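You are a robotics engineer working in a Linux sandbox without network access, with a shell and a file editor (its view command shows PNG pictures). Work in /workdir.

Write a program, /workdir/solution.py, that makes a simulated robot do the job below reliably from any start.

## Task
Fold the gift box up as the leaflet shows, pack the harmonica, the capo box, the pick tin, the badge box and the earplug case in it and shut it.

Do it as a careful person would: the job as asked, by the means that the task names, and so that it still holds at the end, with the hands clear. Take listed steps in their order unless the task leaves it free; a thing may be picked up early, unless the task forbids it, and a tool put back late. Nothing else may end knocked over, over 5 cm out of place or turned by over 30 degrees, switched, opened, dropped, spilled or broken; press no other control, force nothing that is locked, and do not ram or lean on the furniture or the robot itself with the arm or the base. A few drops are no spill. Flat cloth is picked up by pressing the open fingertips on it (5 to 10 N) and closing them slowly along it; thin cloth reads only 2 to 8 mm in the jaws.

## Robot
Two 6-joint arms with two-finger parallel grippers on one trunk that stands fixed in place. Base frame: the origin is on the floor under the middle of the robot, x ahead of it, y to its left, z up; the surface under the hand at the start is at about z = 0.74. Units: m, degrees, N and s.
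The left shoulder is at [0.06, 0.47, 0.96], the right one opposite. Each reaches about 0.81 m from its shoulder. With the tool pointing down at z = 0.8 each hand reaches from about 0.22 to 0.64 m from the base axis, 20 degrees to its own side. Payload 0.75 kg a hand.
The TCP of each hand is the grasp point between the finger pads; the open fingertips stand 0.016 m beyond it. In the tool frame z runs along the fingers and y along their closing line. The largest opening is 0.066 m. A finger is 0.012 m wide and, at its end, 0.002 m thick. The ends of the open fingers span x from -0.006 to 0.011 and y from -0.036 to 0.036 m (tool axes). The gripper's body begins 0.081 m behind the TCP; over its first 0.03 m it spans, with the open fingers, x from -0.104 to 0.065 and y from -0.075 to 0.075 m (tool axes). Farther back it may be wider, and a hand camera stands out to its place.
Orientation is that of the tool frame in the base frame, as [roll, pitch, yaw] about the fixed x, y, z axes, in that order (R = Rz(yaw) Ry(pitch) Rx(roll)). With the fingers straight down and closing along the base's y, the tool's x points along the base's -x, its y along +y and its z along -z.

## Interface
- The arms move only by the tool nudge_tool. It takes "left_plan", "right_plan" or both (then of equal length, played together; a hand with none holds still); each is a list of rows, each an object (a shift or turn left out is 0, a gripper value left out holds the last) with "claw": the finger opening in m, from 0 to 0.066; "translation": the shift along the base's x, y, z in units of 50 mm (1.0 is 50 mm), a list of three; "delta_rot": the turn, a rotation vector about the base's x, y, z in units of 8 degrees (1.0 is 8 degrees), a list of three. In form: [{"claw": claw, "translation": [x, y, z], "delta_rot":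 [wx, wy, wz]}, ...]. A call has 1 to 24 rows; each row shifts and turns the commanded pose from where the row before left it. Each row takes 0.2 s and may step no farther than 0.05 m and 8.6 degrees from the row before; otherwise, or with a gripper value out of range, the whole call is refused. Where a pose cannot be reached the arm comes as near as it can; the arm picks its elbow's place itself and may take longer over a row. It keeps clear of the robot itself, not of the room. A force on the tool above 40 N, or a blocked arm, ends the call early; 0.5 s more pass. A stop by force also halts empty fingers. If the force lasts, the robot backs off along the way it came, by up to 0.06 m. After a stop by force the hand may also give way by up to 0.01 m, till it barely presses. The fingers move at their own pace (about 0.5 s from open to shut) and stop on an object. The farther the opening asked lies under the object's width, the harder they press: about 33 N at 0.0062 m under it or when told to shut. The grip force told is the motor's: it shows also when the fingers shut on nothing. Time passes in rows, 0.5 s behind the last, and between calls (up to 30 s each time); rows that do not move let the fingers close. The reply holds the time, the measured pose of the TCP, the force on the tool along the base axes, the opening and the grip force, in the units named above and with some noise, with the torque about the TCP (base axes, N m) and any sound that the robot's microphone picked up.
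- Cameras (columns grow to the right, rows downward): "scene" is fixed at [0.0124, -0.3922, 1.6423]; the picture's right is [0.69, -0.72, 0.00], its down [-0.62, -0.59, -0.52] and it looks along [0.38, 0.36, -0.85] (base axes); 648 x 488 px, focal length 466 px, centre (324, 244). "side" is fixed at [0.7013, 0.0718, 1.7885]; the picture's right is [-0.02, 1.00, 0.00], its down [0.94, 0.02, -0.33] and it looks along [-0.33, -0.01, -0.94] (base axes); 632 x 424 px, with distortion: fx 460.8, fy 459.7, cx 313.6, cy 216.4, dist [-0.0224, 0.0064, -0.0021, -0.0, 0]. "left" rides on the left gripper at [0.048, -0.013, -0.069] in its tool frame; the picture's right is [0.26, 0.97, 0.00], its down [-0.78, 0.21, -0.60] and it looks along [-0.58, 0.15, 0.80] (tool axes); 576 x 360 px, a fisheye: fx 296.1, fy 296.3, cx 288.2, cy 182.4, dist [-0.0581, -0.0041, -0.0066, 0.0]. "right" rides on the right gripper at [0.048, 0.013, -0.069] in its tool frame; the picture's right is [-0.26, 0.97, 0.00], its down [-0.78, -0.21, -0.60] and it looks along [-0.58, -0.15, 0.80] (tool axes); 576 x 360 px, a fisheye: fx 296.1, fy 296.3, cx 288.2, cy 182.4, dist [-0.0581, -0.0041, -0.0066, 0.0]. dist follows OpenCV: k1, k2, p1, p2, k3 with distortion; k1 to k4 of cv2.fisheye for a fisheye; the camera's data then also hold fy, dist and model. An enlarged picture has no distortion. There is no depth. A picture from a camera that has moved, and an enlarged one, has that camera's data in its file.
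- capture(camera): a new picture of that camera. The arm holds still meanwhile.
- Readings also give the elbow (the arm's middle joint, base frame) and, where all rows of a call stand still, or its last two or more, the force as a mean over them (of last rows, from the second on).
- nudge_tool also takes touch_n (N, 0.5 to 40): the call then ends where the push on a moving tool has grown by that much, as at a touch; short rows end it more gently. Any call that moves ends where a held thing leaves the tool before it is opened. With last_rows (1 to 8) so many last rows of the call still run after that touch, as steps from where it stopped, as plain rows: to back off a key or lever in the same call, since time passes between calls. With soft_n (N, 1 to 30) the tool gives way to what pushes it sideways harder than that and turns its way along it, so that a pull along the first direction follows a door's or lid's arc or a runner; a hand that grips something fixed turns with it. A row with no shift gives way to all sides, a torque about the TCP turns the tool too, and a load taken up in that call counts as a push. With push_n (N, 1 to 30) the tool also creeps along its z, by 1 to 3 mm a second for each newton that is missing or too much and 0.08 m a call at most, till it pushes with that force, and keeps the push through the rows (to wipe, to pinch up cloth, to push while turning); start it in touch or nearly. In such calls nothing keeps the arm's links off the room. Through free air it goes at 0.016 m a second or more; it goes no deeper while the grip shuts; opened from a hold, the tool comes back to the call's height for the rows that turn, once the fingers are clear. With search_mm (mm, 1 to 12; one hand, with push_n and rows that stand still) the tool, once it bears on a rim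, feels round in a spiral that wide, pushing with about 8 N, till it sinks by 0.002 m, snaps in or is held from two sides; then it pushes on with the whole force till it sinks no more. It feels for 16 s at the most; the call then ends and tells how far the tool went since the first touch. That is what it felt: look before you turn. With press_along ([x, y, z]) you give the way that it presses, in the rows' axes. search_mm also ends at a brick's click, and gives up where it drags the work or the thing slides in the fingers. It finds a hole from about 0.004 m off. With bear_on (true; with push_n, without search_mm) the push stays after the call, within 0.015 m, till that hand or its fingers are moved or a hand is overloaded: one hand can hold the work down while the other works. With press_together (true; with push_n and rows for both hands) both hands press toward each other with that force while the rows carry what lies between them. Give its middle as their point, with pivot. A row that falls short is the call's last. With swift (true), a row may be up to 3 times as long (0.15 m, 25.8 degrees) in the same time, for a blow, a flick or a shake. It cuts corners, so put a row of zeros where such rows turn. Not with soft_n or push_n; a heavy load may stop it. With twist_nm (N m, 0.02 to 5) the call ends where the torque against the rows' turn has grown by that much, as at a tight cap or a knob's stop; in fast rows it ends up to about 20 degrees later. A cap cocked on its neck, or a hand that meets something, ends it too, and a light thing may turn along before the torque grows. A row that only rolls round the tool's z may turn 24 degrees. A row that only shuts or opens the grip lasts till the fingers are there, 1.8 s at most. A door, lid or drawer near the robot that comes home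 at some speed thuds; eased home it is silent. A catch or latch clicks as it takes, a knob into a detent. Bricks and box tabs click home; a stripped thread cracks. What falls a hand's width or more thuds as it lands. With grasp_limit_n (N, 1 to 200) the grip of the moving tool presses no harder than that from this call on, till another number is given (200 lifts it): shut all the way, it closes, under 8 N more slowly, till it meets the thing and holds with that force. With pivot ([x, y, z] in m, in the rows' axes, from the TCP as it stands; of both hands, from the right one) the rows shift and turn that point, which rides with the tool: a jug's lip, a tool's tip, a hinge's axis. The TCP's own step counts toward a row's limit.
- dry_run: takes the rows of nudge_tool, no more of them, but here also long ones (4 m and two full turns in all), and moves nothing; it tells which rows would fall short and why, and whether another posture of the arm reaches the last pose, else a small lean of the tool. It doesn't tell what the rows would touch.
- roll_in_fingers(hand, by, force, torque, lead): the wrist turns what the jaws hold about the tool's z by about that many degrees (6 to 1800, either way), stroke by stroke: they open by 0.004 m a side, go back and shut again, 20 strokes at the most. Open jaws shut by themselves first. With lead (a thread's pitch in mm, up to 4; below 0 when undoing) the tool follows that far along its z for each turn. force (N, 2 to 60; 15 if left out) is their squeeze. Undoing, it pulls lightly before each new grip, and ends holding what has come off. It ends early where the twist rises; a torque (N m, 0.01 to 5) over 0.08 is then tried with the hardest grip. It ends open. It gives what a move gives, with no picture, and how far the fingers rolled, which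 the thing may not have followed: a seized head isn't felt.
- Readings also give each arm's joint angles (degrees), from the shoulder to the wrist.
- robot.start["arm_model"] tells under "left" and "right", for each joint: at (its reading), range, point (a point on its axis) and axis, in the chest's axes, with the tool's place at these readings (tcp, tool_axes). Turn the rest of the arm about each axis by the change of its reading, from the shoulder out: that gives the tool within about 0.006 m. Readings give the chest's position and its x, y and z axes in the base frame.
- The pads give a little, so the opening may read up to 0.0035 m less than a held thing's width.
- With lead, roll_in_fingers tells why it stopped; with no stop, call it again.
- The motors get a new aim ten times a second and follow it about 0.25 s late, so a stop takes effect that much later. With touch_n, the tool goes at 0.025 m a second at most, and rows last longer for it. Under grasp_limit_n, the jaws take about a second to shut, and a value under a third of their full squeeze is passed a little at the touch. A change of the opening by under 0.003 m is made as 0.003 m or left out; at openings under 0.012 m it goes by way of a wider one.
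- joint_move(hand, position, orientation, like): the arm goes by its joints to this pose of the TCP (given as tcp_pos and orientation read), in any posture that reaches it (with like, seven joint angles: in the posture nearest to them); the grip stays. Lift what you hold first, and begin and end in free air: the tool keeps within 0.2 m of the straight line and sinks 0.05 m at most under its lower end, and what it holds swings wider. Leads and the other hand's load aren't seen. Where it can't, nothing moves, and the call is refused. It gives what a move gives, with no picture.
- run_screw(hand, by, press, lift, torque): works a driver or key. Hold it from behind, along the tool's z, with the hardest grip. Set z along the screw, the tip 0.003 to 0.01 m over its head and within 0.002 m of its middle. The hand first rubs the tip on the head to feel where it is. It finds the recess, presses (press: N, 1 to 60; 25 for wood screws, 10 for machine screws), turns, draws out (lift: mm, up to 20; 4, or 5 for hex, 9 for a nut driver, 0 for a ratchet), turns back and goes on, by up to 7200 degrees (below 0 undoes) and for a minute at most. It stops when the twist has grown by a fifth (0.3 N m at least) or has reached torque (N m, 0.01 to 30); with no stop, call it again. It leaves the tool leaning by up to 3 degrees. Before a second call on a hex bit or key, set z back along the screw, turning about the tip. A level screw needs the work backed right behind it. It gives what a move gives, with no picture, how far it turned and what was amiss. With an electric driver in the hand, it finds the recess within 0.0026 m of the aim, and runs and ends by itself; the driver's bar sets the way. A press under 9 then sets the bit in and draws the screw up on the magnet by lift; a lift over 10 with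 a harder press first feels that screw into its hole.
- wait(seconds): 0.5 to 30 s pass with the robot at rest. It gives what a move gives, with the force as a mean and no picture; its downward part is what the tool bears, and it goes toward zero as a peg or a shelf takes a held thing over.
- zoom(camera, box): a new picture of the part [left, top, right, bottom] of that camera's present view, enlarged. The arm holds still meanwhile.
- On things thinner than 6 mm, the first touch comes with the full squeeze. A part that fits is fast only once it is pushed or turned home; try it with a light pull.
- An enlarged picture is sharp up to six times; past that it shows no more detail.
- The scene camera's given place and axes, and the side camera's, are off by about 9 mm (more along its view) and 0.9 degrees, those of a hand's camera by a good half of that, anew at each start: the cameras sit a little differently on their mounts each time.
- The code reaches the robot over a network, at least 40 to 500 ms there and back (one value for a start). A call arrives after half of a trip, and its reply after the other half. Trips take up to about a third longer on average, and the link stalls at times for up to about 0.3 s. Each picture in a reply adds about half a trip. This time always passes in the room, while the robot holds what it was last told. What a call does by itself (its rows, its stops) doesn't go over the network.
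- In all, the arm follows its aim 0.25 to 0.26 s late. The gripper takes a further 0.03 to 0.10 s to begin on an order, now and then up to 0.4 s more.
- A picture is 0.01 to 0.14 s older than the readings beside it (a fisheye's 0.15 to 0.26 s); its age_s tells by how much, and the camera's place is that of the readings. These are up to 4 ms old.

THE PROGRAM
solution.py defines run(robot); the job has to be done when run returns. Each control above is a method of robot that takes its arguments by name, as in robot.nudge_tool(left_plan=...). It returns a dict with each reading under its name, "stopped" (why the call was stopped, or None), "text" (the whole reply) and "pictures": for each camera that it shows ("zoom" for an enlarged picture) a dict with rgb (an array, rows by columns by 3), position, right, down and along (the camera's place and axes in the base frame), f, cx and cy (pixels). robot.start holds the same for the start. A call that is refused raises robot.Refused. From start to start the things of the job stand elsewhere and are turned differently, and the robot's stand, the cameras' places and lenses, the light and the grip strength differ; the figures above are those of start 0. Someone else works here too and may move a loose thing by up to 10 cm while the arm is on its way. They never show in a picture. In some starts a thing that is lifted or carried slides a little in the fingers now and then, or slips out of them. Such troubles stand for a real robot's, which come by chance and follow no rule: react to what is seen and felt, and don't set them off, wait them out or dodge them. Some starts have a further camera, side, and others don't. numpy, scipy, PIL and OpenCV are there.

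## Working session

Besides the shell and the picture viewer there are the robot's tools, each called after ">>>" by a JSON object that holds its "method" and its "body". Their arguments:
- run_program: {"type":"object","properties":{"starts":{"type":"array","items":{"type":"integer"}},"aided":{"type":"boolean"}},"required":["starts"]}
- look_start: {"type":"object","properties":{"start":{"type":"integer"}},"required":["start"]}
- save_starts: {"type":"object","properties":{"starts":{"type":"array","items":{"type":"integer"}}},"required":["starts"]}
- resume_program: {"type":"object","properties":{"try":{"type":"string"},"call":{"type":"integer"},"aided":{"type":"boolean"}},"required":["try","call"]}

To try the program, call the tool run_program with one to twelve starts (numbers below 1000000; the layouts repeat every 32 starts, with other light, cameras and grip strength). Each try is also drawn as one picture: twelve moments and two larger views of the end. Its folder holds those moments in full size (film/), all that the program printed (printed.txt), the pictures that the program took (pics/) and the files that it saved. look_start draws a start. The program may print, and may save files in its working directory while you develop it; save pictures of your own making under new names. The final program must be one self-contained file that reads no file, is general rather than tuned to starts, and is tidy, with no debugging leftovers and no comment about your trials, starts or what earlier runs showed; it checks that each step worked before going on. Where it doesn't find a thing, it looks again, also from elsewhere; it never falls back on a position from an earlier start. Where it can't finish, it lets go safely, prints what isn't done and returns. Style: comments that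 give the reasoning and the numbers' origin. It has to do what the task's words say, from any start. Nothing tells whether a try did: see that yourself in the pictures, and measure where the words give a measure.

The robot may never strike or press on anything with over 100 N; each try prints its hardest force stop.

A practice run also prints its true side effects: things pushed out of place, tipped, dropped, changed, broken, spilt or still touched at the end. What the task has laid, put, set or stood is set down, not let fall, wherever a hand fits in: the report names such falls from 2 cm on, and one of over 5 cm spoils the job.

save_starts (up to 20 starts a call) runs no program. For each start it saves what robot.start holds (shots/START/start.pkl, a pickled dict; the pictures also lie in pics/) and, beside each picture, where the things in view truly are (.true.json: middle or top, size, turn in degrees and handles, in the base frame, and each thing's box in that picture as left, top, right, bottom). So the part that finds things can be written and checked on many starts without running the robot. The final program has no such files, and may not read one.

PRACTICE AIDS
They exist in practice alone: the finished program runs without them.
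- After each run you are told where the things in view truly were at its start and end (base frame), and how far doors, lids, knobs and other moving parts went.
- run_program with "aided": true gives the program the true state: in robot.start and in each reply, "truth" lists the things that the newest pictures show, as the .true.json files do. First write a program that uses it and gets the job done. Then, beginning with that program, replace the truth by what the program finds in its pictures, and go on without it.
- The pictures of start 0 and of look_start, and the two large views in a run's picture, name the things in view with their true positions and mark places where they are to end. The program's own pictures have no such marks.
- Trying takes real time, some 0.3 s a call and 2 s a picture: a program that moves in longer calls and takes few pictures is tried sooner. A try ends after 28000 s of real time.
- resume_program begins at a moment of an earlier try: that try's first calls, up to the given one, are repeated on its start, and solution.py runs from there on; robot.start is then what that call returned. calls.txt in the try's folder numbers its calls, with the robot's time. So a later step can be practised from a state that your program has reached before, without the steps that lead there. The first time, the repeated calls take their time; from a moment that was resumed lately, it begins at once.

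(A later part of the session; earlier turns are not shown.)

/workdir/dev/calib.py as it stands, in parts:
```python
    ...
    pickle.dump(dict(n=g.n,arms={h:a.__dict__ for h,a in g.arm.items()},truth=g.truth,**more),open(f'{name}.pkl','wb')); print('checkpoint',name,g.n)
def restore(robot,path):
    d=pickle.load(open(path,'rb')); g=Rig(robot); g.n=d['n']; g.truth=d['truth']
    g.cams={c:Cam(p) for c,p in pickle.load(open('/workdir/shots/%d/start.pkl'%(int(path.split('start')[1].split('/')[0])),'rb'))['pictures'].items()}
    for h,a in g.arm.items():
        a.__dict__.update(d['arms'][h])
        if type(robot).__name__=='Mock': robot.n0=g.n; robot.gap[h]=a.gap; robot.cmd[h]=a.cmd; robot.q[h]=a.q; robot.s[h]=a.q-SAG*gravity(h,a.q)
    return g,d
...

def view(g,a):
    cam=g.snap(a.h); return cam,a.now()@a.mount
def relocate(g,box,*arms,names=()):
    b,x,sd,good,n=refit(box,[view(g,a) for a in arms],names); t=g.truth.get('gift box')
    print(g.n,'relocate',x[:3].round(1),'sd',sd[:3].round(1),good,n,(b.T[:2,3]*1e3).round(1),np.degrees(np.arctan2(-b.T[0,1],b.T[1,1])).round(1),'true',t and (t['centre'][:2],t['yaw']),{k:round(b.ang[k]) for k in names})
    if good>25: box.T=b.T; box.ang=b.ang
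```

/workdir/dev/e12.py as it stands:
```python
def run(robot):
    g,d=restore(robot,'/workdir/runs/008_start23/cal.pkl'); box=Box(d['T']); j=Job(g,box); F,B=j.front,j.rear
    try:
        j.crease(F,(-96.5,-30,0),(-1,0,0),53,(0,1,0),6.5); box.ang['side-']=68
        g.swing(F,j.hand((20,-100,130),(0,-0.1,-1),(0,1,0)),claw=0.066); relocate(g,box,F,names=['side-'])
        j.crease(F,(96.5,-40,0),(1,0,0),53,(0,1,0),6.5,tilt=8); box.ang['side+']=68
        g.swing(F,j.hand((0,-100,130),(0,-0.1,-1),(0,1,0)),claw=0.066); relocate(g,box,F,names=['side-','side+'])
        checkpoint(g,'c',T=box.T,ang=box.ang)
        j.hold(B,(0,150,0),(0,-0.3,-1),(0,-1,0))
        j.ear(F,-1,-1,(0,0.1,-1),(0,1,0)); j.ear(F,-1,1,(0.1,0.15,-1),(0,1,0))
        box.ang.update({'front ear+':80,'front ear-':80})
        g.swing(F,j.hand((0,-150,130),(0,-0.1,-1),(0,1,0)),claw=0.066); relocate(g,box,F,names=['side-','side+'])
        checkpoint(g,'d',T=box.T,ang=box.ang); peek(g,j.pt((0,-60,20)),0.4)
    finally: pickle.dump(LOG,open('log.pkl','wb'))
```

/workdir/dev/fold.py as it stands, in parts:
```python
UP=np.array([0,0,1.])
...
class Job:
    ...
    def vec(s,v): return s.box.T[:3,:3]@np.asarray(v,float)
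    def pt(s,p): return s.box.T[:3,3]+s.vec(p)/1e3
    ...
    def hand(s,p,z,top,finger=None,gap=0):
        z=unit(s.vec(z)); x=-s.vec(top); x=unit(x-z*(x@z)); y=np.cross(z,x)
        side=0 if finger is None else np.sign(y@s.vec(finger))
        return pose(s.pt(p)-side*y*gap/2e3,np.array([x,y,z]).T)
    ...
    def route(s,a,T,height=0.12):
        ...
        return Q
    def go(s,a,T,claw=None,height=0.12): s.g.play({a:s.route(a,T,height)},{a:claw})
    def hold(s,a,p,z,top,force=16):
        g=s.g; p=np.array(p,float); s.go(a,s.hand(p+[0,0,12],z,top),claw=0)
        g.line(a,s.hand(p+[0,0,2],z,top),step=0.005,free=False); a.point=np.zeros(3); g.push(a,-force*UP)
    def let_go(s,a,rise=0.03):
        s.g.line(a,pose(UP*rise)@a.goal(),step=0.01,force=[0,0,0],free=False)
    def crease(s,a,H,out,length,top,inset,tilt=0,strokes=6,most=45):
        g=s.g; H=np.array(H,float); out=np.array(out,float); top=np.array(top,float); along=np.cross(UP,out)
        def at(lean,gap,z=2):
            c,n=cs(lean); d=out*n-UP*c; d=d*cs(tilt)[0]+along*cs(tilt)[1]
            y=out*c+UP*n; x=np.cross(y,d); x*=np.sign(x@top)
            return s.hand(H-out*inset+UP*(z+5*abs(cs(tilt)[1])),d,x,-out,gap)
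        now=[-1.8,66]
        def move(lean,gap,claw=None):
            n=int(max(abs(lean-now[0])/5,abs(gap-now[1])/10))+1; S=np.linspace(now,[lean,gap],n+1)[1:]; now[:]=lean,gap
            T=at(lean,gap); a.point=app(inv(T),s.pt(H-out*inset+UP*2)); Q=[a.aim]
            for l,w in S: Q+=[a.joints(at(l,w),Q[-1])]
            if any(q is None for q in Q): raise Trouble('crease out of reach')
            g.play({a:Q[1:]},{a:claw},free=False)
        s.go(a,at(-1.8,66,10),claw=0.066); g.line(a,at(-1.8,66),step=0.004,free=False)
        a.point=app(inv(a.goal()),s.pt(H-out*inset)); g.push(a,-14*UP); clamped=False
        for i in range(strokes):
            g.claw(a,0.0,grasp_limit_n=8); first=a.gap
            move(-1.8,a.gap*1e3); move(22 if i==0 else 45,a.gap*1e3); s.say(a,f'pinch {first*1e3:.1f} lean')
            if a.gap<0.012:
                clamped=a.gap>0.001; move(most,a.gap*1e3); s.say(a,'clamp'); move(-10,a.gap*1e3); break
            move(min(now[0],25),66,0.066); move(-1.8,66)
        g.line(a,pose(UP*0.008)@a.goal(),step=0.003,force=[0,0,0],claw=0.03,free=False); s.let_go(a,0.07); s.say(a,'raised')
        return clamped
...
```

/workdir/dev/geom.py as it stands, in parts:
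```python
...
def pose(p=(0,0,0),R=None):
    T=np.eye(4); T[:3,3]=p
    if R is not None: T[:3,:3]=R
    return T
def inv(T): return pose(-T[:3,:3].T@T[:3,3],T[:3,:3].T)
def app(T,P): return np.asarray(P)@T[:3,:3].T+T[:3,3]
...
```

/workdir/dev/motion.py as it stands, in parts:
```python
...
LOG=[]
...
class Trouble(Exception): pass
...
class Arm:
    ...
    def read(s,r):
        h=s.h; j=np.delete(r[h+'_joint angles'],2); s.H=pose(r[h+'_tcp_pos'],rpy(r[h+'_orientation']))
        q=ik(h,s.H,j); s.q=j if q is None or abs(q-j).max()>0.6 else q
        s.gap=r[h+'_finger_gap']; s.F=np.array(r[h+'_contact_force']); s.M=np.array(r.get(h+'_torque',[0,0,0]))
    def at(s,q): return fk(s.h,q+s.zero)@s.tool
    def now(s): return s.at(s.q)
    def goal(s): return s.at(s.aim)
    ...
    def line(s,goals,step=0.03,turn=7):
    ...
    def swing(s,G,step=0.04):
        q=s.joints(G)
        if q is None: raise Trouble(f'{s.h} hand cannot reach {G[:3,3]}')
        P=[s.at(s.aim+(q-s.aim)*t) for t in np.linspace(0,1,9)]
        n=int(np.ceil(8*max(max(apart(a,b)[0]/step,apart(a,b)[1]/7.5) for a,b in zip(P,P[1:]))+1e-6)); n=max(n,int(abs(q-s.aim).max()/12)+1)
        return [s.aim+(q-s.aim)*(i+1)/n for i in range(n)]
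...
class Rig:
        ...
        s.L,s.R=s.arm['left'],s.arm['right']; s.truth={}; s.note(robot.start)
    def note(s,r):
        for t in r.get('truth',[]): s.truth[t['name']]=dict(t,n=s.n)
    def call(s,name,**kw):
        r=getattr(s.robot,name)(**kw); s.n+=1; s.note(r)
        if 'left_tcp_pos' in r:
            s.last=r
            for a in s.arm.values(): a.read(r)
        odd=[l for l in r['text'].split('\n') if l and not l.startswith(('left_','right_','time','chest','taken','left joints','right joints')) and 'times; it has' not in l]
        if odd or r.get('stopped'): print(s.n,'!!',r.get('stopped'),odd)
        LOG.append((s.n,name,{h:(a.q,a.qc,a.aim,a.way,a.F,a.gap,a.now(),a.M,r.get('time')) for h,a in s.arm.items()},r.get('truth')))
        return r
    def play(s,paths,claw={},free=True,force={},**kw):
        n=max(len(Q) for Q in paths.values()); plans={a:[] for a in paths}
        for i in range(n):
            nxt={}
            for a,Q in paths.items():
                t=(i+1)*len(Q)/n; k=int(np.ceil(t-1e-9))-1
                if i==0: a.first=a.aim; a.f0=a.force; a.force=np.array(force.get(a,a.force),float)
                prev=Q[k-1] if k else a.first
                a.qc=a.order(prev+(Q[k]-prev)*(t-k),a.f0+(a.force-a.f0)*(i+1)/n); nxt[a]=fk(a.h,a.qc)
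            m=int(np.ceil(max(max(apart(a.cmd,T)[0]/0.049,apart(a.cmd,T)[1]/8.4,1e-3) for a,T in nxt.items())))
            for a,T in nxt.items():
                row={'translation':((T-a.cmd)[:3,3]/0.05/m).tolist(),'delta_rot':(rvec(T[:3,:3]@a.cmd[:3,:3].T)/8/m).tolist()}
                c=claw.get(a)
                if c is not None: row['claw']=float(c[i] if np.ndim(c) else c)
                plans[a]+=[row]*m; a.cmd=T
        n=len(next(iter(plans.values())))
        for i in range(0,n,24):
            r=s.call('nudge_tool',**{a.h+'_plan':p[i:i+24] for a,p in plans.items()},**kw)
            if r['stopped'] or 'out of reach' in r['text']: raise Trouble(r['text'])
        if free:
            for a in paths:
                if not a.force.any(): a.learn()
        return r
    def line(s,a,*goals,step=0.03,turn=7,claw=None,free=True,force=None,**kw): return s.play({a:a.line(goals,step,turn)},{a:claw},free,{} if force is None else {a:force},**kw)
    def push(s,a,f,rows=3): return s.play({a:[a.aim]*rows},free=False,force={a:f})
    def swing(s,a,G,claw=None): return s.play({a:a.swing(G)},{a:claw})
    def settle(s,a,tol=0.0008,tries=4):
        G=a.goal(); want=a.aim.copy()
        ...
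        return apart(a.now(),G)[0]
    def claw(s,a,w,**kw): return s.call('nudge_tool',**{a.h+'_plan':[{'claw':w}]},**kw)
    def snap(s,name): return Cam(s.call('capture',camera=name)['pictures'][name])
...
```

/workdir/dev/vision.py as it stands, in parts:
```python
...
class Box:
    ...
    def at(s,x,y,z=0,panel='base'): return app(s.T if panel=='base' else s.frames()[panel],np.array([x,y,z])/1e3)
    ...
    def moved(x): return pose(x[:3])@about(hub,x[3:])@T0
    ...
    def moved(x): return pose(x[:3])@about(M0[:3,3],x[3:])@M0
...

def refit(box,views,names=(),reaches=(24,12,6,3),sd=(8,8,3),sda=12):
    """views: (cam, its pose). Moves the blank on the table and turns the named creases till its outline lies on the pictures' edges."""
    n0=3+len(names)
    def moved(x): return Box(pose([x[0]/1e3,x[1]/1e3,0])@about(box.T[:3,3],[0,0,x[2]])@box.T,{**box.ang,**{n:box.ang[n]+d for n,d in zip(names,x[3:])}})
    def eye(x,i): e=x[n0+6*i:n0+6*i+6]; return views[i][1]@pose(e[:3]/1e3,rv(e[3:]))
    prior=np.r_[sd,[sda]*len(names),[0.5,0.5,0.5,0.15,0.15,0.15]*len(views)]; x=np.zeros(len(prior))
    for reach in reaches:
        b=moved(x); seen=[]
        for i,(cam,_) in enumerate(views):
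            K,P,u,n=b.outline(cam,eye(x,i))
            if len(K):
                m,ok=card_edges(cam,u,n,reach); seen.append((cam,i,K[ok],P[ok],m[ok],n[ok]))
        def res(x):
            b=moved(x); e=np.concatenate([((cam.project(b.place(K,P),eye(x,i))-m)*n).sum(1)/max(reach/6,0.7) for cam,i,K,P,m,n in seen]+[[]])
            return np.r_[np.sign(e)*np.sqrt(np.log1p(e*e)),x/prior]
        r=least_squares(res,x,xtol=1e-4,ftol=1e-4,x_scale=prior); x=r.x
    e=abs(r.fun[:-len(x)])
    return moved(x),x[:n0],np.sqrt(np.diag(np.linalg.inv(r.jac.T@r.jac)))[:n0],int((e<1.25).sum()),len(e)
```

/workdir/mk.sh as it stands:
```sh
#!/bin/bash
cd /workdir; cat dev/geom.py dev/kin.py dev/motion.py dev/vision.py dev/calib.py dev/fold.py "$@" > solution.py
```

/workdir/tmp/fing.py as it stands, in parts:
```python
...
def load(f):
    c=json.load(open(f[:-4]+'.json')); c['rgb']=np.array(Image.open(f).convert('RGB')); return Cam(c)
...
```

```bash
cd /workdir && head -c 2600 runs/023_start23/printed.txt; ls runs/023_start23 runs/023_start23/film runs/023_start23/pics
```

```text
52 pinch 56.8 lean [-1  0  2] gap 55.2 [0.389, -0.059, 0.741] -5.0 -side:26
57 pinch 50.4 lean [-2  3  3] gap 49.6 [0.393, -0.056, 0.741] -5.0 -side:54
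62 pinch 45.8 lean [-1  3  3] gap 44.2 [0.393, -0.054, 0.741] -6.0 -side:70
67 pinch 38.2 lean [-1  0 -6] gap 2.8 [0.384, -0.056, 0.741] -6.0 -side:128
68 clamp [-4  4  2] gap 3.0 [0.389, -0.052, 0.742] -5.0 -side:129
71 raised [0 2 0] gap 29.6 [0.396, -0.054, 0.742] -4.0 -side:70
73 relocate [13.   1.   0.1] sd [0.8 0.6 0.2] 228 229 [402.8 -62.4] -4.2 true ([0.396, -0.054], -4.0) {'side-': 71}
79 pinch 52.0 lean [-5  0 -4] gap 16.4 [0.397, -0.055, 0.741] -4.0 -side:70
84 pinch 46.8 lean [ -4  -6 -11] gap 0.2 [0.389, -0.053, 0.742] -7.0 -side:70
85 clamp [ 6 -6  1] gap 0.0 [0.387, -0.052, 0.742] -7.0 -side:70
88 raised [3 0 0] gap 29.6 [0.384, -0.05, 0.742] -7.0 -side:70
90 relocate [-19.2   4.5  -2.5] sd [0.8 0.6 0.2] 182 196 [383.6 -57.9] -6.7 true ([0.384, -0.05], -7.0) {'side-': 70, 'side+': 62}
checkpoint c 90
95 ear 60 [-4 -9 -5] gap 8.0 [0.385, -0.051, 0.743] -7.0 -front ear:24 -side:93
96 !! stopped in row 6 (right hand): the force on the tool passed its limit at 40 N (the readings are from after the stop); the commanded pose is now the measured one ['stops so far: 1, the hardest at 40 N', 'stopped in row 6 (right hand): the force on the tool passed its limit at 40 N (the readings are from after the stop); the commanded pose is now the measured one']
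Traceback (most recent call last):
  File "solution.py", line 451, in run
    j.ear(F,-1,-1,(0,0.1,-1),(0,1,0)); j.ear(F,-1,1,(0.1,0.15,-1),(0,1,0))
    ~~~~~^^^^^^^^^^^^^^^^^^^^^^^^^^^^
  File "solution.py", line 440, in ear
    g.line(a,*[at(t) for t in np.r_[t0:t1:12,t1]],step=0.012,free=False); s.say(a,f'ear {t1}')
    ~~~~~~^^^^^^^^^^^^^^^^^^^^^^^^^^^^^^^^^^^^^^^^^^^^^^^^^^^^^^^^^^^^^^
  File "solution.py", line 182, in line
    def line(s,a,*goals,step=0.03,turn=7,claw=None,free=True,force=None,**kw): return s.play({a:a.line(goals,step,turn)},{a:claw},free,{} if force is None else {a:force},**kw)
                                                                                      ~~~~~~^^^^^^^^^^^^^^^^^^^^^^^^^^^^^^^^^^^^^^^^^^^^^^^^^^^^^^^^^^^^^^^^^^^^^^^^^^^^^^^^^^^
  File "solution.py", line 177, in play
    if r['stopped'] or 'out of reach' in r['text']: raise Trouble(r['text'])
c.pkl
calls.txt
film
film.png
log.pkl
pics
printed.txt
solution.py

runs/023_start23/film:
00_67s.png
01_72s.png
02_86s.png
03_91s.png
04_97s.png
05_109s.png
06_117s.png
07_136s.png
08_143s.png
09_153s.png
10_171s.png
11_175s.png

runs/023_start23/pics:
092_right.json
092_right.png
113_right.json
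113_right.png
```

View /workdir/runs/023_start23/film.png

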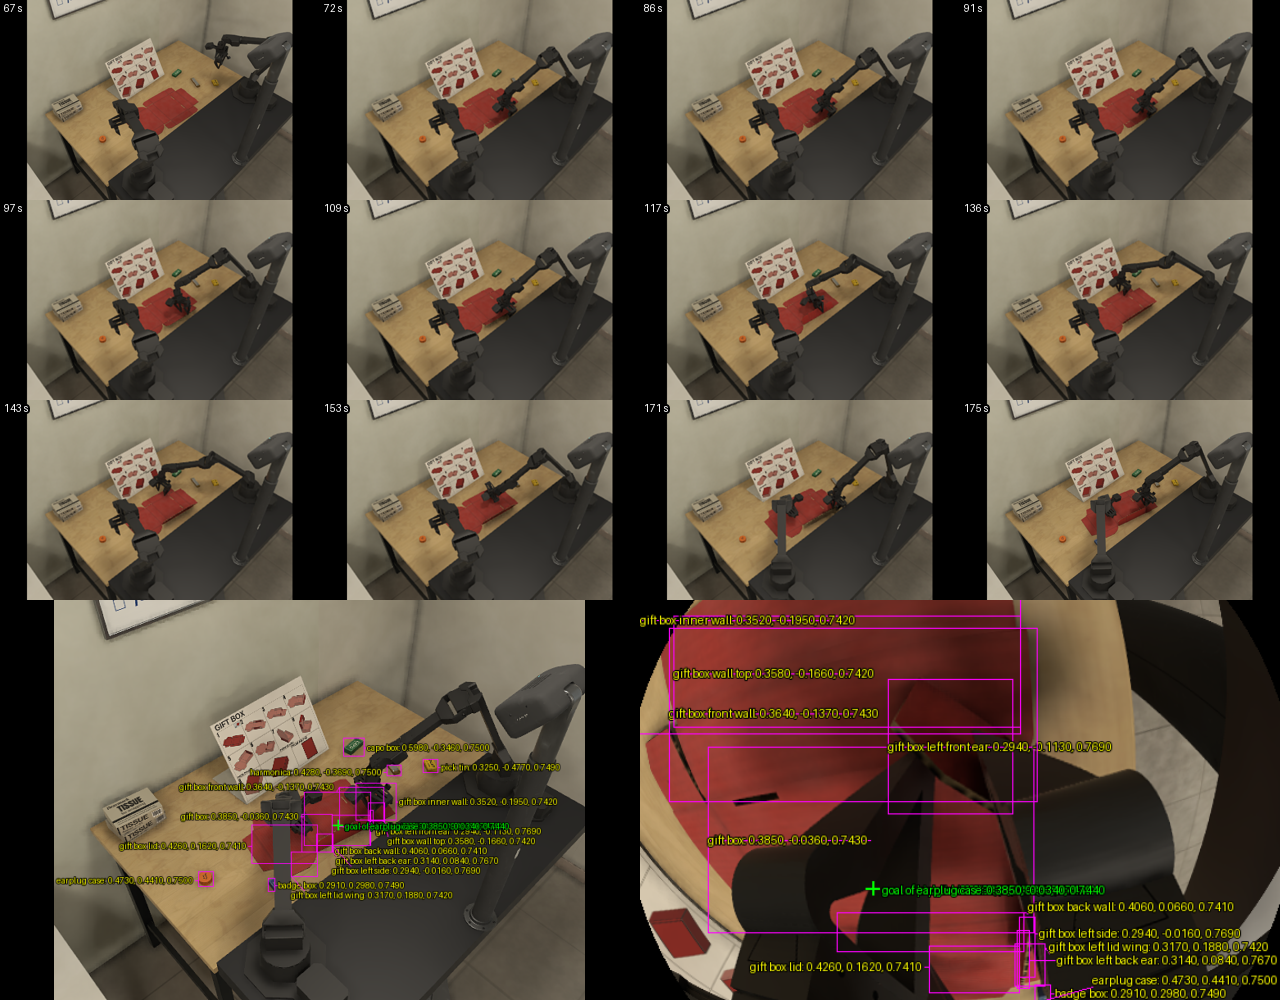

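```bash
cd /workdir && head -c 1800 runs/008_start23/printed.txt; python3 - <<'E'
v=open('dev/vision.py').read()
v=v.replace("""    return moved(x),x[:n0],""","""    b=moved(x)
    if anchor is not None:
        p=app(views[0][1]@inv(eye(x,0)),anchor)-anchor; b.T=pose([p[0],p[1],0])@b.T
    return b,x[:n0],""").replace("sd=(8,8,3),sda=12)","sd=(8,8,3),sda=12,anchor=None)").replace("[0.5,0.5,0.5,0.15,0.15,0.15]","[0.7,0.7,0.7,0.25,0.25,0.25]")
open('dev/vision.py','w').write(v)
c=open('dev/calib.py').read()
c=c[:c.index('def view(')]+'''def view(g,a):
    g.call('wait',seconds=0.5); cam=g.snap(a.h); return cam,a.now()@a.mount
def relocate(g,box,*arms,names=(),**kw):
    b,x,sd,good,n=refit(box,[view(g,a) for a in arms],names,anchor=arms[0].now()[:3,3],**kw); t=g.truth.get('gift box')
    print(g.n,'relocate',x[:3].round(1),'sd',sd[:3].round(1),good,n,'off truth',(b.T[:2,3]*1e3-np.array(t['centre'][:2])*1e3).round(1),round(np.degrees(np.arctan2(-b.T[0,1],b.T[1,1]))-t['yaw'],1),{k:round(b.ang[k]) for k in names})
    if good>25: box.T=b.T; box.ang=b.ang
'''
open('dev/calib.py','w').write(c)
m=open('dev/motion.py').read()
m=m.replace("""    def claw(s,a,w,**kw): return s.call('nudge_tool',**{a.h+'_plan':[{'claw':w}]},**kw)""","""    def claw(s,a,w,limit=200): return s.call('nudge_tool',**{a.h+'_plan':[{'claw':w}]},grasp_limit_n=limit)""")
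m=m.replace("raise Trouble(r['text'])","raise Trouble(r['stopped'] or 'out of reach')").replace("print(s.n,'!!',r.get('stopped'),odd)","print(s.n,'!!',[l[:110] for l in odd if 'stops so far' not in l])")
open('dev/motion.py','w').write(m)
f=open('dev/fold.py').read()
f=f.replace("g.claw(a,0.0,grasp_limit_n=8)","g.claw(a,0.0,8)")
f=f.replace("""    def go(s,a,T,claw=None,height=0.12): s.g.play({a:s.route(a,T,height)},{a:claw})""","""    def go(s,a,T,claw=None,height=0.12):
        if claw is not None and abs(a.gap-claw)>0.002: s.g.claw(a,claw)
        s.g.play({a:s.route(a,T,height)})""")
f=f.replace("""        s.go(a,at(-1.8,66,10),claw=0.066); g.line(a,at(-1.8,66),step=0.004,free=False)
""","""        s.go(a,at(-1.8,66,30),claw=0.066); relocate(g,s.box,a,names=names)
        g.line(a,at(-1.8,66,10),step=0.01); g.settle(a,0.0015,2); g.line(a,at(-1.8,66),step=0.004,free=False)
""").replace("strokes=6,most=45)","strokes=6,most=45,names=())")
open('dev/fold.py','w').write(f)
e=open('dev/e12.py').read()
e=e.replace("6.5,tilt=8)","6.5,tilt=8,names=['side-'])")
open('dev/e12.py','w').write(e)
E
./mk.sh dev/e12.py && python3 dev/mock.py 23 2>&1 | grep -E "mock|Error|Trouble|calls|line" | tail -20
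```

```text
left 0 279 0.99 [0.31 0.19 0.22] [ 3.83  1.92 -7.88]
left 0 183 0.99 [0.32 0.29 0.25] [ 2.22  2.94 -7.7 ]
left 0 213 0.96 [0.29 0.21 0.13] [ 3.76 -5.6  -6.62]
left 0 217 0.96 [0.31 0.12 0.13] [ 8.72 -0.86 -4.86]
left 0 219 0.96 [0.1  0.12 0.2 ] [ 3.04 -3.69 -8.64]
left 0 162 0.98 [0.08 0.1  0.14] [ 3.52 -0.63 -9.21]
left 0 193 0.98 [0.41 0.15 0.11] [ 0.02  0.56 -8.94]
right 0 182 1.0 [0.53 0.46 0.38] [-4.47  0.2   9.54]
right 0 186 0.99 [0.34 0.3  0.25] [-6.33  7.01  7.7 ]
right 0 185 0.98 [0.28 0.29 0.14] [-0.6  -1.86 10.82]
right 0 165 0.99 [0.52 0.83 0.54] [-7.96  1.15  7.98]
right 0 181 0.98 [0.24 0.29 0.19] [-6.52 -4.73  5.76]
right 0 150 0.98 [0.11 0.16 0.24] [-1.91 -0.57 11.01]
right 0 164 1.0 [0.52 0.34 0.11] [-6.78  8.41  8.52]
[ 1.72 -3.41 -0.72 -0.29] [-0.02  0.39 -0.78  0.53  0.08 -2.92  3.59  9.61  0.    0.05 -0.72] [  0.69   0.57  -0.46  -3.42   0.31   5.41   4.54 -11.03  -1.32  -0.46   1.27]
[0.26 0.48 0.27 0.1  0.09 0.07]
fingers [-2.9   3.41  9.26  0.21  0.37 -0.42] 1.0
[ 3.38  0.09 16.03] [ 0.17 -0.47 -0.18]
fingers [  5.38   3.43 -10.87   0.04  -0.88   0.17] 1.0
[ 3.51  0.28 15.43] [-0.08 -0.5   1.12]
box [389.72 -63.41 739.28] [ 0.    0.   -4.29]
checkpoint cal 46
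48  left tip [398.84  84.43 752.44] err [-2.11 -1.74  2.16] dq [ 0.46 -0.16 -0.22 -0.52  0.6   0.32] F [ 4.1 -4.7  5.6] gap 0.0
49 4 left tip [398.65  84.55 746.31] err [-2.3  -1.62  0.02] dq [ 0.47  0.06 -0.15 -0.54  0.31  0.36] F [ 2.  -3.2  5.7] gap 0.0
50 2 left tip [398.72  85.59 743.69] err [-2.23 -0.58 -0.59] dq [ 0.39  0.12 -0.16 -0.55  0.45  0.38] F [ 0.2 -0.3  5.2] gap 0.0
51 0 left tip [398.94  85.47 743.39] err [-2.01 -0.7   1.11] dq [ 0.38 -0.1  -0.11 -0.55  0.52  0.37] F [-2.5  3.2  9.6] gap 0.0
52 -2 left tip [399.04  85.47 743.29] err [-1.91 -0.7   3.01] dq [ 0.37 -0.32 -0.1   ## mock call 53 {'rbar-platform': 13}
   ## mock call 54 {'rbar-platform': 13}
   ## mock call 57 {'rbar-table': 8}
   ## mock call 74 {'rbar-table': 2, 'rfish-table': 14}
   ## mock call 75 {'rbar-table': 12}
calls 51 time 65.10000000000001
```

>>> {"method": "resume_program", "body": {"try": "008_start23", "call": 46, "aided": true}}

```text
start 23: the program ran to its end; ended at 198 s after 71 calls; force stops 0; side effects: gift box lid is still touched; picture: runs/024_start23/film.png
truly, at the start (base frame, m): gift box middle [0.388, -0.06, 0.741], turned -4.0 degrees; harmonica middle [0.428, -0.369, 0.75], turned -20.0 degrees; gift box inside top [0.388, -0.059, 0.743], turned -4.0 degrees; capo box middle [0.598, -0.346, 0.75], turned 98.0 degrees; pick tin middle [0.325, -0.477, 0.749], turned 149.0 degrees; badge box middle [0.291, 0.298, 0.749], turned 172.0 degrees; earplug case middle [0.473, 0.441, 0.75], turned -24.0 degrees; gift box inner wall middle [0.375, -0.222, 0.741], turned to -0.0 degrees (shut 90.0, open 0.0); gift box wall top middle [0.378, -0.193, 0.741], turned to -0.0 degrees (shut 90.0, open 0.0); gift box front wall middle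 [0.38, -0.163, 0.741], turned to -0.0 degrees (shut 90.0, open 0.0); gift box right front ear middle [0.503, -0.172, 0.741], turned to -0.0 degrees (shut 90.0, open 0.0); gift box left front ear middle [0.257, -0.153, 0.741], turned to -0.0 degrees (shut 90.0, open 0.0); gift box left back ear middle [0.273, 0.051, 0.741], turned to 0.0 degrees (shut 90.0, open 0.0); gift box left lid wing middle [0.291, 0.152, 0.741], turned to 0.0 degrees (shut 90.0, open 0.0); gift box left side middle [0.265, -0.051, 0.741], turned to 0.0 degrees (shut 90.0, open 0.0); gift box back wall middle [0.395, 0.043, 0.741], turned to -0.0 degrees (shut 90.0, open 0.0)
truly, at the end (base frame, m): gift box middle [0.4, -0.043, 0.742], turned -7.0 degrees; harmonica middle [0.428, -0.369, 0.75], turned -20.0 degrees; gift box inside top [0.4, -0.042, 0.743], turned -7.0 degrees; capo box middle [0.598, -0.346, 0.75], turned 98.0 degrees; pick tin middle [0.325, -0.477, 0.749], turned 149.0 degrees; badge box middle [0.291, 0.298, 0.749], turned 172.0 degrees; earplug case middle [0.473, 0.441, 0.75], turned -24.0 degrees; gift box back wall middle [0.412, 0.059, 0.741], turned to -0.0 degrees (shut 90.0, open 0.0); gift box lid middle [0.423, 0.157, 0.741], turned to 0.0 degrees (shut 90.0, open 0.0); gift box left back ear middle [0.306, 0.071, 0.766], turned to 0.1 degrees (shut 90.0, open 0.0); gift box left lid wing middle [0.312, 0.173, 0.742], turned to 0.1 degrees (shut 90.0, open 0.0); gift box right lid wing middle [0.535, 0.147, 0.742], turned to 0.2 degrees (shut 90.0, open 0.0); gift box right back ear middle [0.534, 0.045, 0.742], turned to 1.2 degrees (shut 90.0, open 0.0); gift box inner wall middle [0.381, -0.205, 0.742], turned to 0.5 degrees (shut 90.0, open 0.0); gift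 box wall top middle [0.385, -0.176, 0.742], turned to 0.7 degrees (shut 90.0, open 0.0); gift box lid flap middle [0.433, 0.25, 0.742], turned to 0.0 degrees (shut 90.0, open 0.0)
truly, parts that move: gift box inner wall turns from 90 (shut) to 0 (open) degrees: -0 at the start, -0 to 0.5 on the way, 0.5 at the end; gift box wall top turns from 90 (shut) to 0 (open) degrees: -0 at the start, -0 to 0.7 on the way, 0.7 at the end; gift box front wall turns from 90 (shut) to 0 (open) degrees: -0 at the start, -6.9 to 0.1 on the way, 0 at the end; gift box right front ear turns from 90 (shut) to 0 (open) degrees: -0 at the start, -0 to 0.1 on the way, 0.1 at the end; gift box left front ear turns from 90 (shut) to 0 (open) degrees: -0 at the start, -0 to 145.3 on the way, 73.5 at the end; gift box left back ear turns from 90 (shut) to 0 (open) degrees: 0 at the start, 0 to 0.1 on the way, 0.1 at the end; gift box left lid wing turns from 90 (shut) to 0 (open) degrees: 0 at the start, 0 to 0.1 on the way, 0.1 at the end; gift box left side turns from 90 (shut) to 0 (open) degrees: 0 at the start, 0 to 127.4 on the way, 68.3 at the end
49 relocate [0.2 1.5 0. ] sd [0.8 1.1 0.3] 163 164 off truth [ 1.8 -1.8] -0.3 {}
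55 pinch 59.0 lean [0 2 2] gap 57.6 [0.388, -0.059, 0.741] -4.0 -side:27
60 pinch 50.4 lean [-3  4  3] gap 49.2 [0.392, -0.057, 0.741] -5.0 -side:54
65 pinch 45.8 lean [-1  3  3] gap 44.0 [0.393, -0.057, 0.741] -6.0 -side:72
70 pinch 35.6 lean [-1  3 -2] gap 7.6 [0.388, -0.055, 0.741] -6.0 -side:122
71 clamp [-2  4  1] gap 3.2 [0.389, -0.054, 0.741] -6.0 -side:127
74 raised [0 2 0] gap 29.6 [0.399, -0.056, 0.742] -4.0 -side:69
77 relocate [11.4  2.1  0.4] sd [1.  0.7 0.3] 228 230 off truth [ 2.3 -3.8] 0.2 {'side-': 70}
80 relocate [-1.2 -1.1 -0. ] sd [1.  1.3 0.3] 135 135 off truth [ 1.1 -5.1] 0.1 {'side-': 70}
88 pinch 54.4 lean [-3 -2 -4] gap 19.4 [0.393, -0.057, 0.742] -5.0 -side:68
93 pinch 46.2 lean [ -4  -6 -13] gap 0.0 [0.39, -0.056, 0.742] -6.0 -side:68
94 clamp [ 8 -7  1] gap 0.0 [0.389, -0.055, 0.742] -6.0 -side:68
97 raised [ 2 -1 -1] gap 30.0 [0.394, -0.052, 0.742] -5.0 -side:68
100 relocate [-3.   4.8 -1.3] sd [1.1 0.8 0.3] 189 202 off truth [ 3.  -4.3] -0.2 {'side-': 69, 'side+': 70}
checkpoint c 100
107 ear 60 [-3 -3 -4] gap 0.0 [0.395, -0.054, 0.747] -5.0 front wall:-7 -front ear:59 -side:96 back wall:2 lid:1
108 ear 140 [ 1 -2  0] gap 0.0 [0.4, -0.043, 0.742] -7.0 -front ear:145 -side:73
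109 ear free [ 2  1 -1] gap 0.0 [0.4, -0.043, 0.742] -7.0 -front ear:74 -side:68 +back ear:1
111 ear 60 [2 1 2] gap 0.0 [0.4, -0.043, 0.742] -7.0 
112 ear 140 [1 1 1] gap 0.0 [0.4, -0.043, 0.742] -7.0 
113 ear free [ 2  1 -1] gap 0.0 [0.4, -0.043, 0.742] -7.0 +back ear:1
116 relocate [ 5.4  9.9 -1.4] sd [1.2 0.7 0.3] 197 201 off truth [ 2.4 -3.5] 0.5 {'side-': 70, 'side+': 73}
checkpoint d 116
```

```bash
cd /workdir && cat > tmp/lg.py <<'E'
import pickle,sys,numpy as np
exec(open('/workdir/dev/geom.py').read())
np.set_printoptions(precision=1,suppress=True,linewidth=200)
L=pickle.load(open(f'/workdir/runs/{sys.argv[1]}/log.pkl','rb')); h=sys.argv[2]
for n,name,A,tr in L:
    if n in eval(sys.argv[3]):
        q,qc,aim,way,F,gap,T,M,t=A[h]
        print(n,name[:5],f'gap {gap*1e3:.1f}','tips',(app(T,[0,gap/2,0])-[0,0,.74])*1e3,(app(T,[0,-gap/2,0])-[0,0,.74])*1e3,'lean %.1f'%np.degrees(np.arcsin(T[2,1])),'dq',q-aim,'q5 %.0f'%q[4])
E
python3 tmp/lg.py 024_start23 right "list(range(50,56))+list(range(81,90))"
```

```text
50 nudge gap 66.0 tips [231.3 -79.7   7.4] [297.  -84.8   9.7] lean -2.0 dq [ 0.2 -0.  -0.  -0.3  0.1  0.6] q5 46
51 nudge gap 66.0 tips [231.7 -78.2   1.2] [297.5 -83.3   3.6] lean -2.0 dq [ 0.2 -0.2 -0.2 -0.3  0.2  0.6] q5 45
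52 nudge gap 65.8 tips [232.6 -77.2   1.1] [298.2 -82.6   3.6] lean -2.2 dq [ 0.2 -0.1 -0.4 -0.3  0.2  0.9] q5 45
53 nudge gap 59.0 tips [238.4 -77.7   1.2] [297.2 -82.5   3.7] lean -2.4 dq [ 0.  -0.  -0.6 -0.6  0.2  0.8] q5 45
54 nudge gap 59.0 tips [238.5 -77.8   1.3] [297.2 -82.6   3.6] lean -2.3 dq [ 0.4 -0.2 -0.2 -0.5  0.   1.1] q5 45
55 nudge gap 57.6 tips [244.3 -78.8  25.1] [297.7 -82.9   3.9] lean 21.6 dq [ 0.2 -0.2 -0.2 -0.2 -0.1  0.6] q5 65
81 nudge gap 65.6 tips [ 487.5 -105.7   11.9] [ 552.9 -109.8    9.9] lean 1.8 dq [ 0.1 -0.  -0.3  0.1  0.2 -0.2] q5 68
82 nudge gap 65.6 tips [ 487.  -107.4    7.8] [ 552.4 -112.3    5.9] lean 1.7 dq [ 0.1 -0.1  0.5 -0.2 -0.5  0.5] q5 67
83 nudge gap 65.6 tips [ 489.3 -107.1   10.4] [ 554.7 -111.4    8.7] lean 1.5 dq [-0.1  0.1 -0.2 -0.1 -0.1 -0.2] q5 68
84 nudge gap 65.6 tips [ 489.8 -106.     3.4] [ 555.3 -110.3    1.6] lean 1.6 dq [-0.   0.4 -1.1 -0.1  0.5 -0.1] q5 67
85 nudge gap 65.6 tips [ 491.5 -104.9    2.6] [ 556.9 -109.1    1.1] lean 1.3 dq [-0.1  0.5 -1.2  0.1  0.  -0.3] q5 67
86 nudge gap 54.4 tips [ 494.9 -104.5    2.7] [ 549.2 -107.9    1.4] lean 1.4 dq [ 0.1  0.2 -0.7  0.2 -0.1 -0.4] q5 67
87 nudge gap 46.6 tips [ 494.3 -108.7    3.2] [ 540.8 -112.     2.1] lean 1.3 dq [-0.2 -0.1 -0.1 -0.4 -0.2  0.2] q5 65
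88 nudge gap 19.4 tips [ 496.8 -109.6    3.5] [ 514.8 -110.8   10.6] lean -21.4 dq [ 0.1  0.3  0.   0.3  0.7 -0.2] q5 35
89 nudge gap 65.6 tips [ 486.  -109.4    3.2] [ 546.8 -112.8   27.7] lean -21.9 dq [ 0.2 -0.1 -0.2 -0.6  1.2 -0. ] q5 37
```

```bash
cd /workdir && python3 - <<'E'
m=open('dev/motion.py').read()
m=m.replace("LOG=[]","LOG=[]; STATES={}")
m=m.replace("""    def note(s,r):""","""    def mark(s):
        b=s.__dict__.get('box'); STATES[s.n]=pickle.dumps(dict(n=s.n,arms={h:a.__dict__ for h,a in s.arm.items()},truth=s.truth,T=b and b.T,ang=b and b.ang,more=s.__dict__.get('more',{})))
    def note(s,r):""")
m=m.replace("""        n=max(len(Q) for Q in paths.values()); plans=""","""        s.mark(); n=max(len(Q) for Q in paths.values()); plans=""")
m=m.replace("""    def claw(s,a,w,limit=200): return""","""    def claw(s,a,w,limit=200): s.mark(); return""")
m=m.replace("""    def push(s,a,f,rows=3): return s.play({a:[a.aim]*rows},free=False,force={a:f})""","""    def push(s,a,f,rows=3): return s.play({a:[a.aim]*rows},free=False,force={a:f})
    def bear(s,a,f):
        s.push(a,f,2); a.rest=np.zeros(6); a.rest[1]=min(a.aim[1]-a.q[1],0); s.push(a,f,1)""")
m=m.replace("""            if r['stopped'] or 'out of reach' in r['text']: raise""","""            if r['stopped'] or 'out of reach' in r['text']:
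                for a in paths: a.resync()
                raise""")
m=m.replace("""    def at(s,q):""","""    def resync(s): s.cmd=s.H; s.qc=s.q.copy(); s.aim=s.q.copy(); s.force=np.zeros(3); s.rest=np.zeros(6)
    def at(s,q):""")
open('dev/motion.py','w').write(m)
c=open('dev/calib.py').read()
c=c.replace("    g.call('wait',seconds=0.5); cam=g.snap(a.h); return","    g.mark(); g.call('wait',seconds=0.5); cam=g.snap(a.h); return")
c=c.replace("""    d=pickle.load(open(path,'rb')); g=Rig(robot);""","""    d=pickle.load(open(path,'rb'))
    if n is not None: d=pickle.loads(d[n])
    g=Rig(robot); g.box=Box(d['T'],d.get('ang')); g.more=d.get('more',{});""").replace("def restore(robot,path):","def restore(robot,path,n=None):")
c+='''def session(robot,run_,n,body):
    g,d=restore(robot,f'/workdir/runs/{run_}/'+('states.pkl' if isinstance(n,int) else n+'.pkl'),n if isinstance(n,int) else None); j=Job(g,g.box)
    try: body(g,j,g.box,j.front,j.rear)
    except Trouble as e: print('TROUBLE',e)
    finally: g.mark(); print('last call',g.n); pickle.dump(LOG,open('log.pkl','wb')); pickle.dump(STATES,open('states.pkl','wb'))
'''
open('dev/calib.py','w').write(c)
f=open('dev/fold.py').read()
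f=f.replace("""g.line(a,at(-1.8,66,10),step=0.01); g.settle(a,0.0015,2); g.line(a,at(-1.8,66),step=0.004,free=False)
        a.point=app(inv(a.goal()),s.pt(H-out*inset)); g.push(a,-14*UP); clamped=False""","""g.line(a,at(-1.8,66,10),at(-1.8,66),step=0.005,free=False)
        a.point=app(inv(a.goal()),s.pt(H-out*inset)); g.bear(a,-15*UP); clamped=False
        if probe:
            for l in (0,-1.5,-3,-4.5,-6,-4.5,-3,-1.5,0,-1.8):
                move(l,66); T=a.now(); sg=np.sign(T[:3,1]@s.vec(out)); A,B=[app(T,[0,k*sg*a.gap/2,0])[2]*1e3-740 for k in (-1,1)]; print(g.n,l,f'A {A:.1f} B {B:.1f} diff {A-B:.1f}',a.F,(a.q-a.aim).round(1))""").replace("most=45,names=())","most=45,names=(),probe=False)")
f=f.replace("def let_go(s,a,rise=0.03):\n","def let_go(s,a,rise=0.03):\n        a.rest=np.zeros(6)\n")
open('dev/fold.py','w').write(f)
E
cat > dev/e13.py <<'E'
def body(g,j,box,F,B):
    j.crease(F,(-96.5,-30,0),(-1,0,0),53,(0,1,0),6.5,probe=True); box.ang['side-']=68
    g.swing(F,j.hand((20,-100,130),(0,-0.1,-1),(0,1,0)),claw=0.066); relocate(g,box,F,names=['side-'])
    j.crease(F,(96.5,-40,0),(1,0,0),53,(0,1,0),6.5,tilt=8,names=['side-'],probe=True); box.ang['side+']=68
    g.swing(F,j.hand((0,-100,130),(0,-0.1,-1),(0,1,0)),claw=0.066); relocate(g,box,F,names=['side-','side+'])
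def run(robot): session(robot,'008_start23','cal',body)
E
./mk.sh dev/e13.py && python3 dev/mock.py 23 2>&1 | grep -E "mock|Error|Trouble|calls|line" | tail -20
```

```text
   ## mock call 51 {'rbar-platform': 12}
   ## mock call 52 {'rbar-platform': 11}
   ## mock call 53 {'rbar-platform': 14}
   ## mock call 54 {'rbar-platform': 11}
   ## mock call 55 {'rbar-platform': 9}
   ## mock call 56 {'rbar-platform': 6}
   ## mock call 57 {'rbar-platform': 3}
   ## mock call 58 {'rbar-platform': 6}
   ## mock call 59 {'rbar-platform': 9}
   ## mock call 60 {'rbar-platform': 11}
   ## mock call 61 {'rbar-platform': 14}
   ## mock call 62 {'rbar-platform': 11}
   ## mock call 63 {'rbar-platform': 11}
   ## mock call 66 {'rbar-table': -1}
   ## mock call 67 {'rbar-table': 7}
   ## mock call 92 {'rbar-table': -8, 'rfish-table': 4}
   ## mock call 93 {'rbar-table': 1, 'rfish-table': 10}
calls 52 time 53.80000000000002
```

>>> {"method": "resume_program", "body": {"try": "008_start23", "call": 46, "aided": true}}

```text
start 23: the program ran to its end; ended at 107 s after 25 calls; force stops 1, the hardest at 40 N; side effects: none; picture: runs/025_start23/film.png
truly, at the start (base frame, m): gift box middle [0.388, -0.06, 0.741], turned -4.0 degrees; harmonica middle [0.428, -0.369, 0.75], turned -20.0 degrees; gift box inside top [0.388, -0.059, 0.743], turned -4.0 degrees; capo box middle [0.598, -0.346, 0.75], turned 98.0 degrees; pick tin middle [0.325, -0.477, 0.749], turned 149.0 degrees; badge box middle [0.291, 0.298, 0.749], turned 172.0 degrees; earplug case middle [0.473, 0.441, 0.75], turned -24.0 degrees; gift box inner wall middle [0.375, -0.222, 0.741], turned to -0.0 degrees (shut 90.0, open 0.0); gift box wall top middle [0.378, -0.193, 0.741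], turned to -0.0 degrees (shut 90.0, open 0.0); gift box front wall middle [0.38, -0.163, 0.741], turned to -0.0 degrees (shut 90.0, open 0.0); gift box right front ear middle [0.503, -0.172, 0.741], turned to -0.0 degrees (shut 90.0, open 0.0); gift box left front ear middle [0.257, -0.153, 0.741], turned to -0.0 degrees (shut 90.0, open 0.0); gift box left back ear middle [0.273, 0.051, 0.741], turned to 0.0 degrees (shut 90.0, open 0.0); gift box left lid wing middle [0.291, 0.152, 0.741], turned to 0.0 degrees (shut 90.0, open 0.0); gift box left side middle [0.265, -0.051, 0.741], turned to 0.0 degrees (shut 90.0, open 0.0); gift box back wall middle [0.395, 0.043, 0.741], turned to -0.0 degrees (shut 90.0, open 0.0)
truly, at the end (base frame, m): gift box middle [0.395, -0.058, 0.742], turned -5.0 degrees; harmonica middle [0.428, -0.369, 0.75], turned -20.0 degrees; gift box inside top [0.395, -0.057, 0.743], turned -5.0 degrees; capo box middle [0.598, -0.346, 0.75], turned 98.0 degrees; pick tin middle [0.325, -0.477, 0.749], turned 149.0 degrees; badge box middle [0.291, 0.298, 0.749], turned 172.0 degrees; earplug case middle [0.473, 0.441, 0.75], turned -24.0 degrees; gift box left side middle [0.274, -0.048, 0.751], turned to 21.9 degrees (shut 90.0, open 0.0); gift box left front ear middle [0.265, -0.15, 0.751], turned to 0.0 degrees (shut 90.0, open 0.0); gift box left back ear middle [0.283, 0.054, 0.751], turned to 0.0 degrees (shut 90.0, open 0.0); gift box front wall middle [0.385, -0.161, 0.742], turned to 0.2 degrees (shut 90.0, open 0.0); gift box wall top middle [0.383, -0.191, 0.742], turned to -0.0 degrees (shut 90.0, open 0.0); gift box back wall middle [0.404, 0.044, 0.742], turned to 0.0 degrees (shut 90.0, open 0.0); gift box inner wall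 middle [0.38, -0.22, 0.742], turned to -0.0 degrees (shut 90.0, open 0.0); gift box left lid wing middle [0.301, 0.155, 0.742], turned to 0.2 degrees (shut 90.0, open 0.0); gift box right side middle [0.517, -0.069, 0.742], turned to -0.0 degrees (shut 90.0, open 0.0)
truly, parts that move: gift box inner wall turns from 90 (shut) to 0 (open) degrees: -0 at the start, -0 to -0 on the way, -0 at the end; gift box wall top turns from 90 (shut) to 0 (open) degrees: -0 at the start, -0 to -0 on the way, -0 at the end; gift box front wall turns from 90 (shut) to 0 (open) degrees: -0 at the start, -0 to 0.2 on the way, 0.2 at the end; gift box right front ear turns from 90 (shut) to 0 (open) degrees: -0 at the start, -0 to -0 on the way, -0 at the end; gift box left front ear turns from 90 (shut) to 0 (open) degrees: -0 at the start, -0 to -0 on the way, 0 at the end; gift box left back ear turns from 90 (shut) to 0 (open) degrees: 0 at the start, 0 to 0 on the way, 0 at the end; gift box left lid wing turns from 90 (shut) to 0 (open) degrees: 0 at the start, 0 to 0.2 on the way, 0.2 at the end; gift box left side turns from 90 (shut) to 0 (open) degrees: 0 at the start, 0 to 53.1 on the way, 21.9 at the end
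49 relocate [ 0.1  1.5 -0. ] sd [0.8 1.1 0.3] 161 161 off truth [ 1.8 -1.9] -0.3 {}
53 0 A 3.5 B 3.0 diff 0.5 [-6.9 -8.1 18.1] [ 0.3 -0.1 -0.3 -0.3 -0.2  0.5]
54 -1.5 A 3.8 B 2.0 diff 1.8 [ 7.5 14.2  8. ] [ 0.1 -0.2 -0.3  0.2  0.  -0.2]
55 -3 A 4.5 B 1.1 diff 3.4 [ 8.3 14.9  5.9] [ 0.1 -0.4 -0.1  0.3  0.1  0.6]
56 -4.5 A 6.0 B 1.2 diff 4.9 [ 8.2 14.1  8. ] [ 0.  -0.6 -0.   0.6  0.2  0.2]
57 -6 A 8.3 B 1.5 diff 6.9 [ 5.4 10.3 11. ] [ 0.2 -0.9 -0.1  0.3  0.6  0.5]
58 -4.5 A 6.9 B 1.5 diff 5.4 [ -6.  -10.6   6.8] [ 0.2 -0.7 -0.1  0.   0.3  0.5]
59 -3 A 4.6 B 1.2 diff 3.4 [ -6.8 -10.9  13.8] [ 0.2 -0.3 -0.3  0.2  0.4  0.4]
60 -1.5 A 3.6 B 1.9 diff 1.7 [ -8.5 -12.2  17.3] [ 0.2  0.  -0.6  0.1  0.7  0.4]
61 0 A 3.8 B 3.4 diff 0.4 [ -9.6 -13.6  19.2] [ 0.3 -0.2 -0.3 -0.4  0.2  1. ]
62 -1.8 A 3.8 B 1.9 diff 1.9 [ 6.2 11.   7.7] [ 0.1 -0.1 -0.4  0.4  0.3  0.2]
65 pinch 54.8 lean [-5  3  2] gap 52.8 [0.388, -0.059, 0.741] -4.0 -side:25
70 pinch 50.2 lean [-3  4  3] gap 49.6 [0.392, -0.059, 0.741] -5.0 -side:53
71 !! ['stopped in row 2 (right hand): the force on the tool passed its limit at 40 N (the readings are from after the']
TROUBLE stopped in row 2 (right hand): the force on the tool passed its limit at 40 N (the readings are from after the stop); the commanded pose is now the measured one
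last call 71
```

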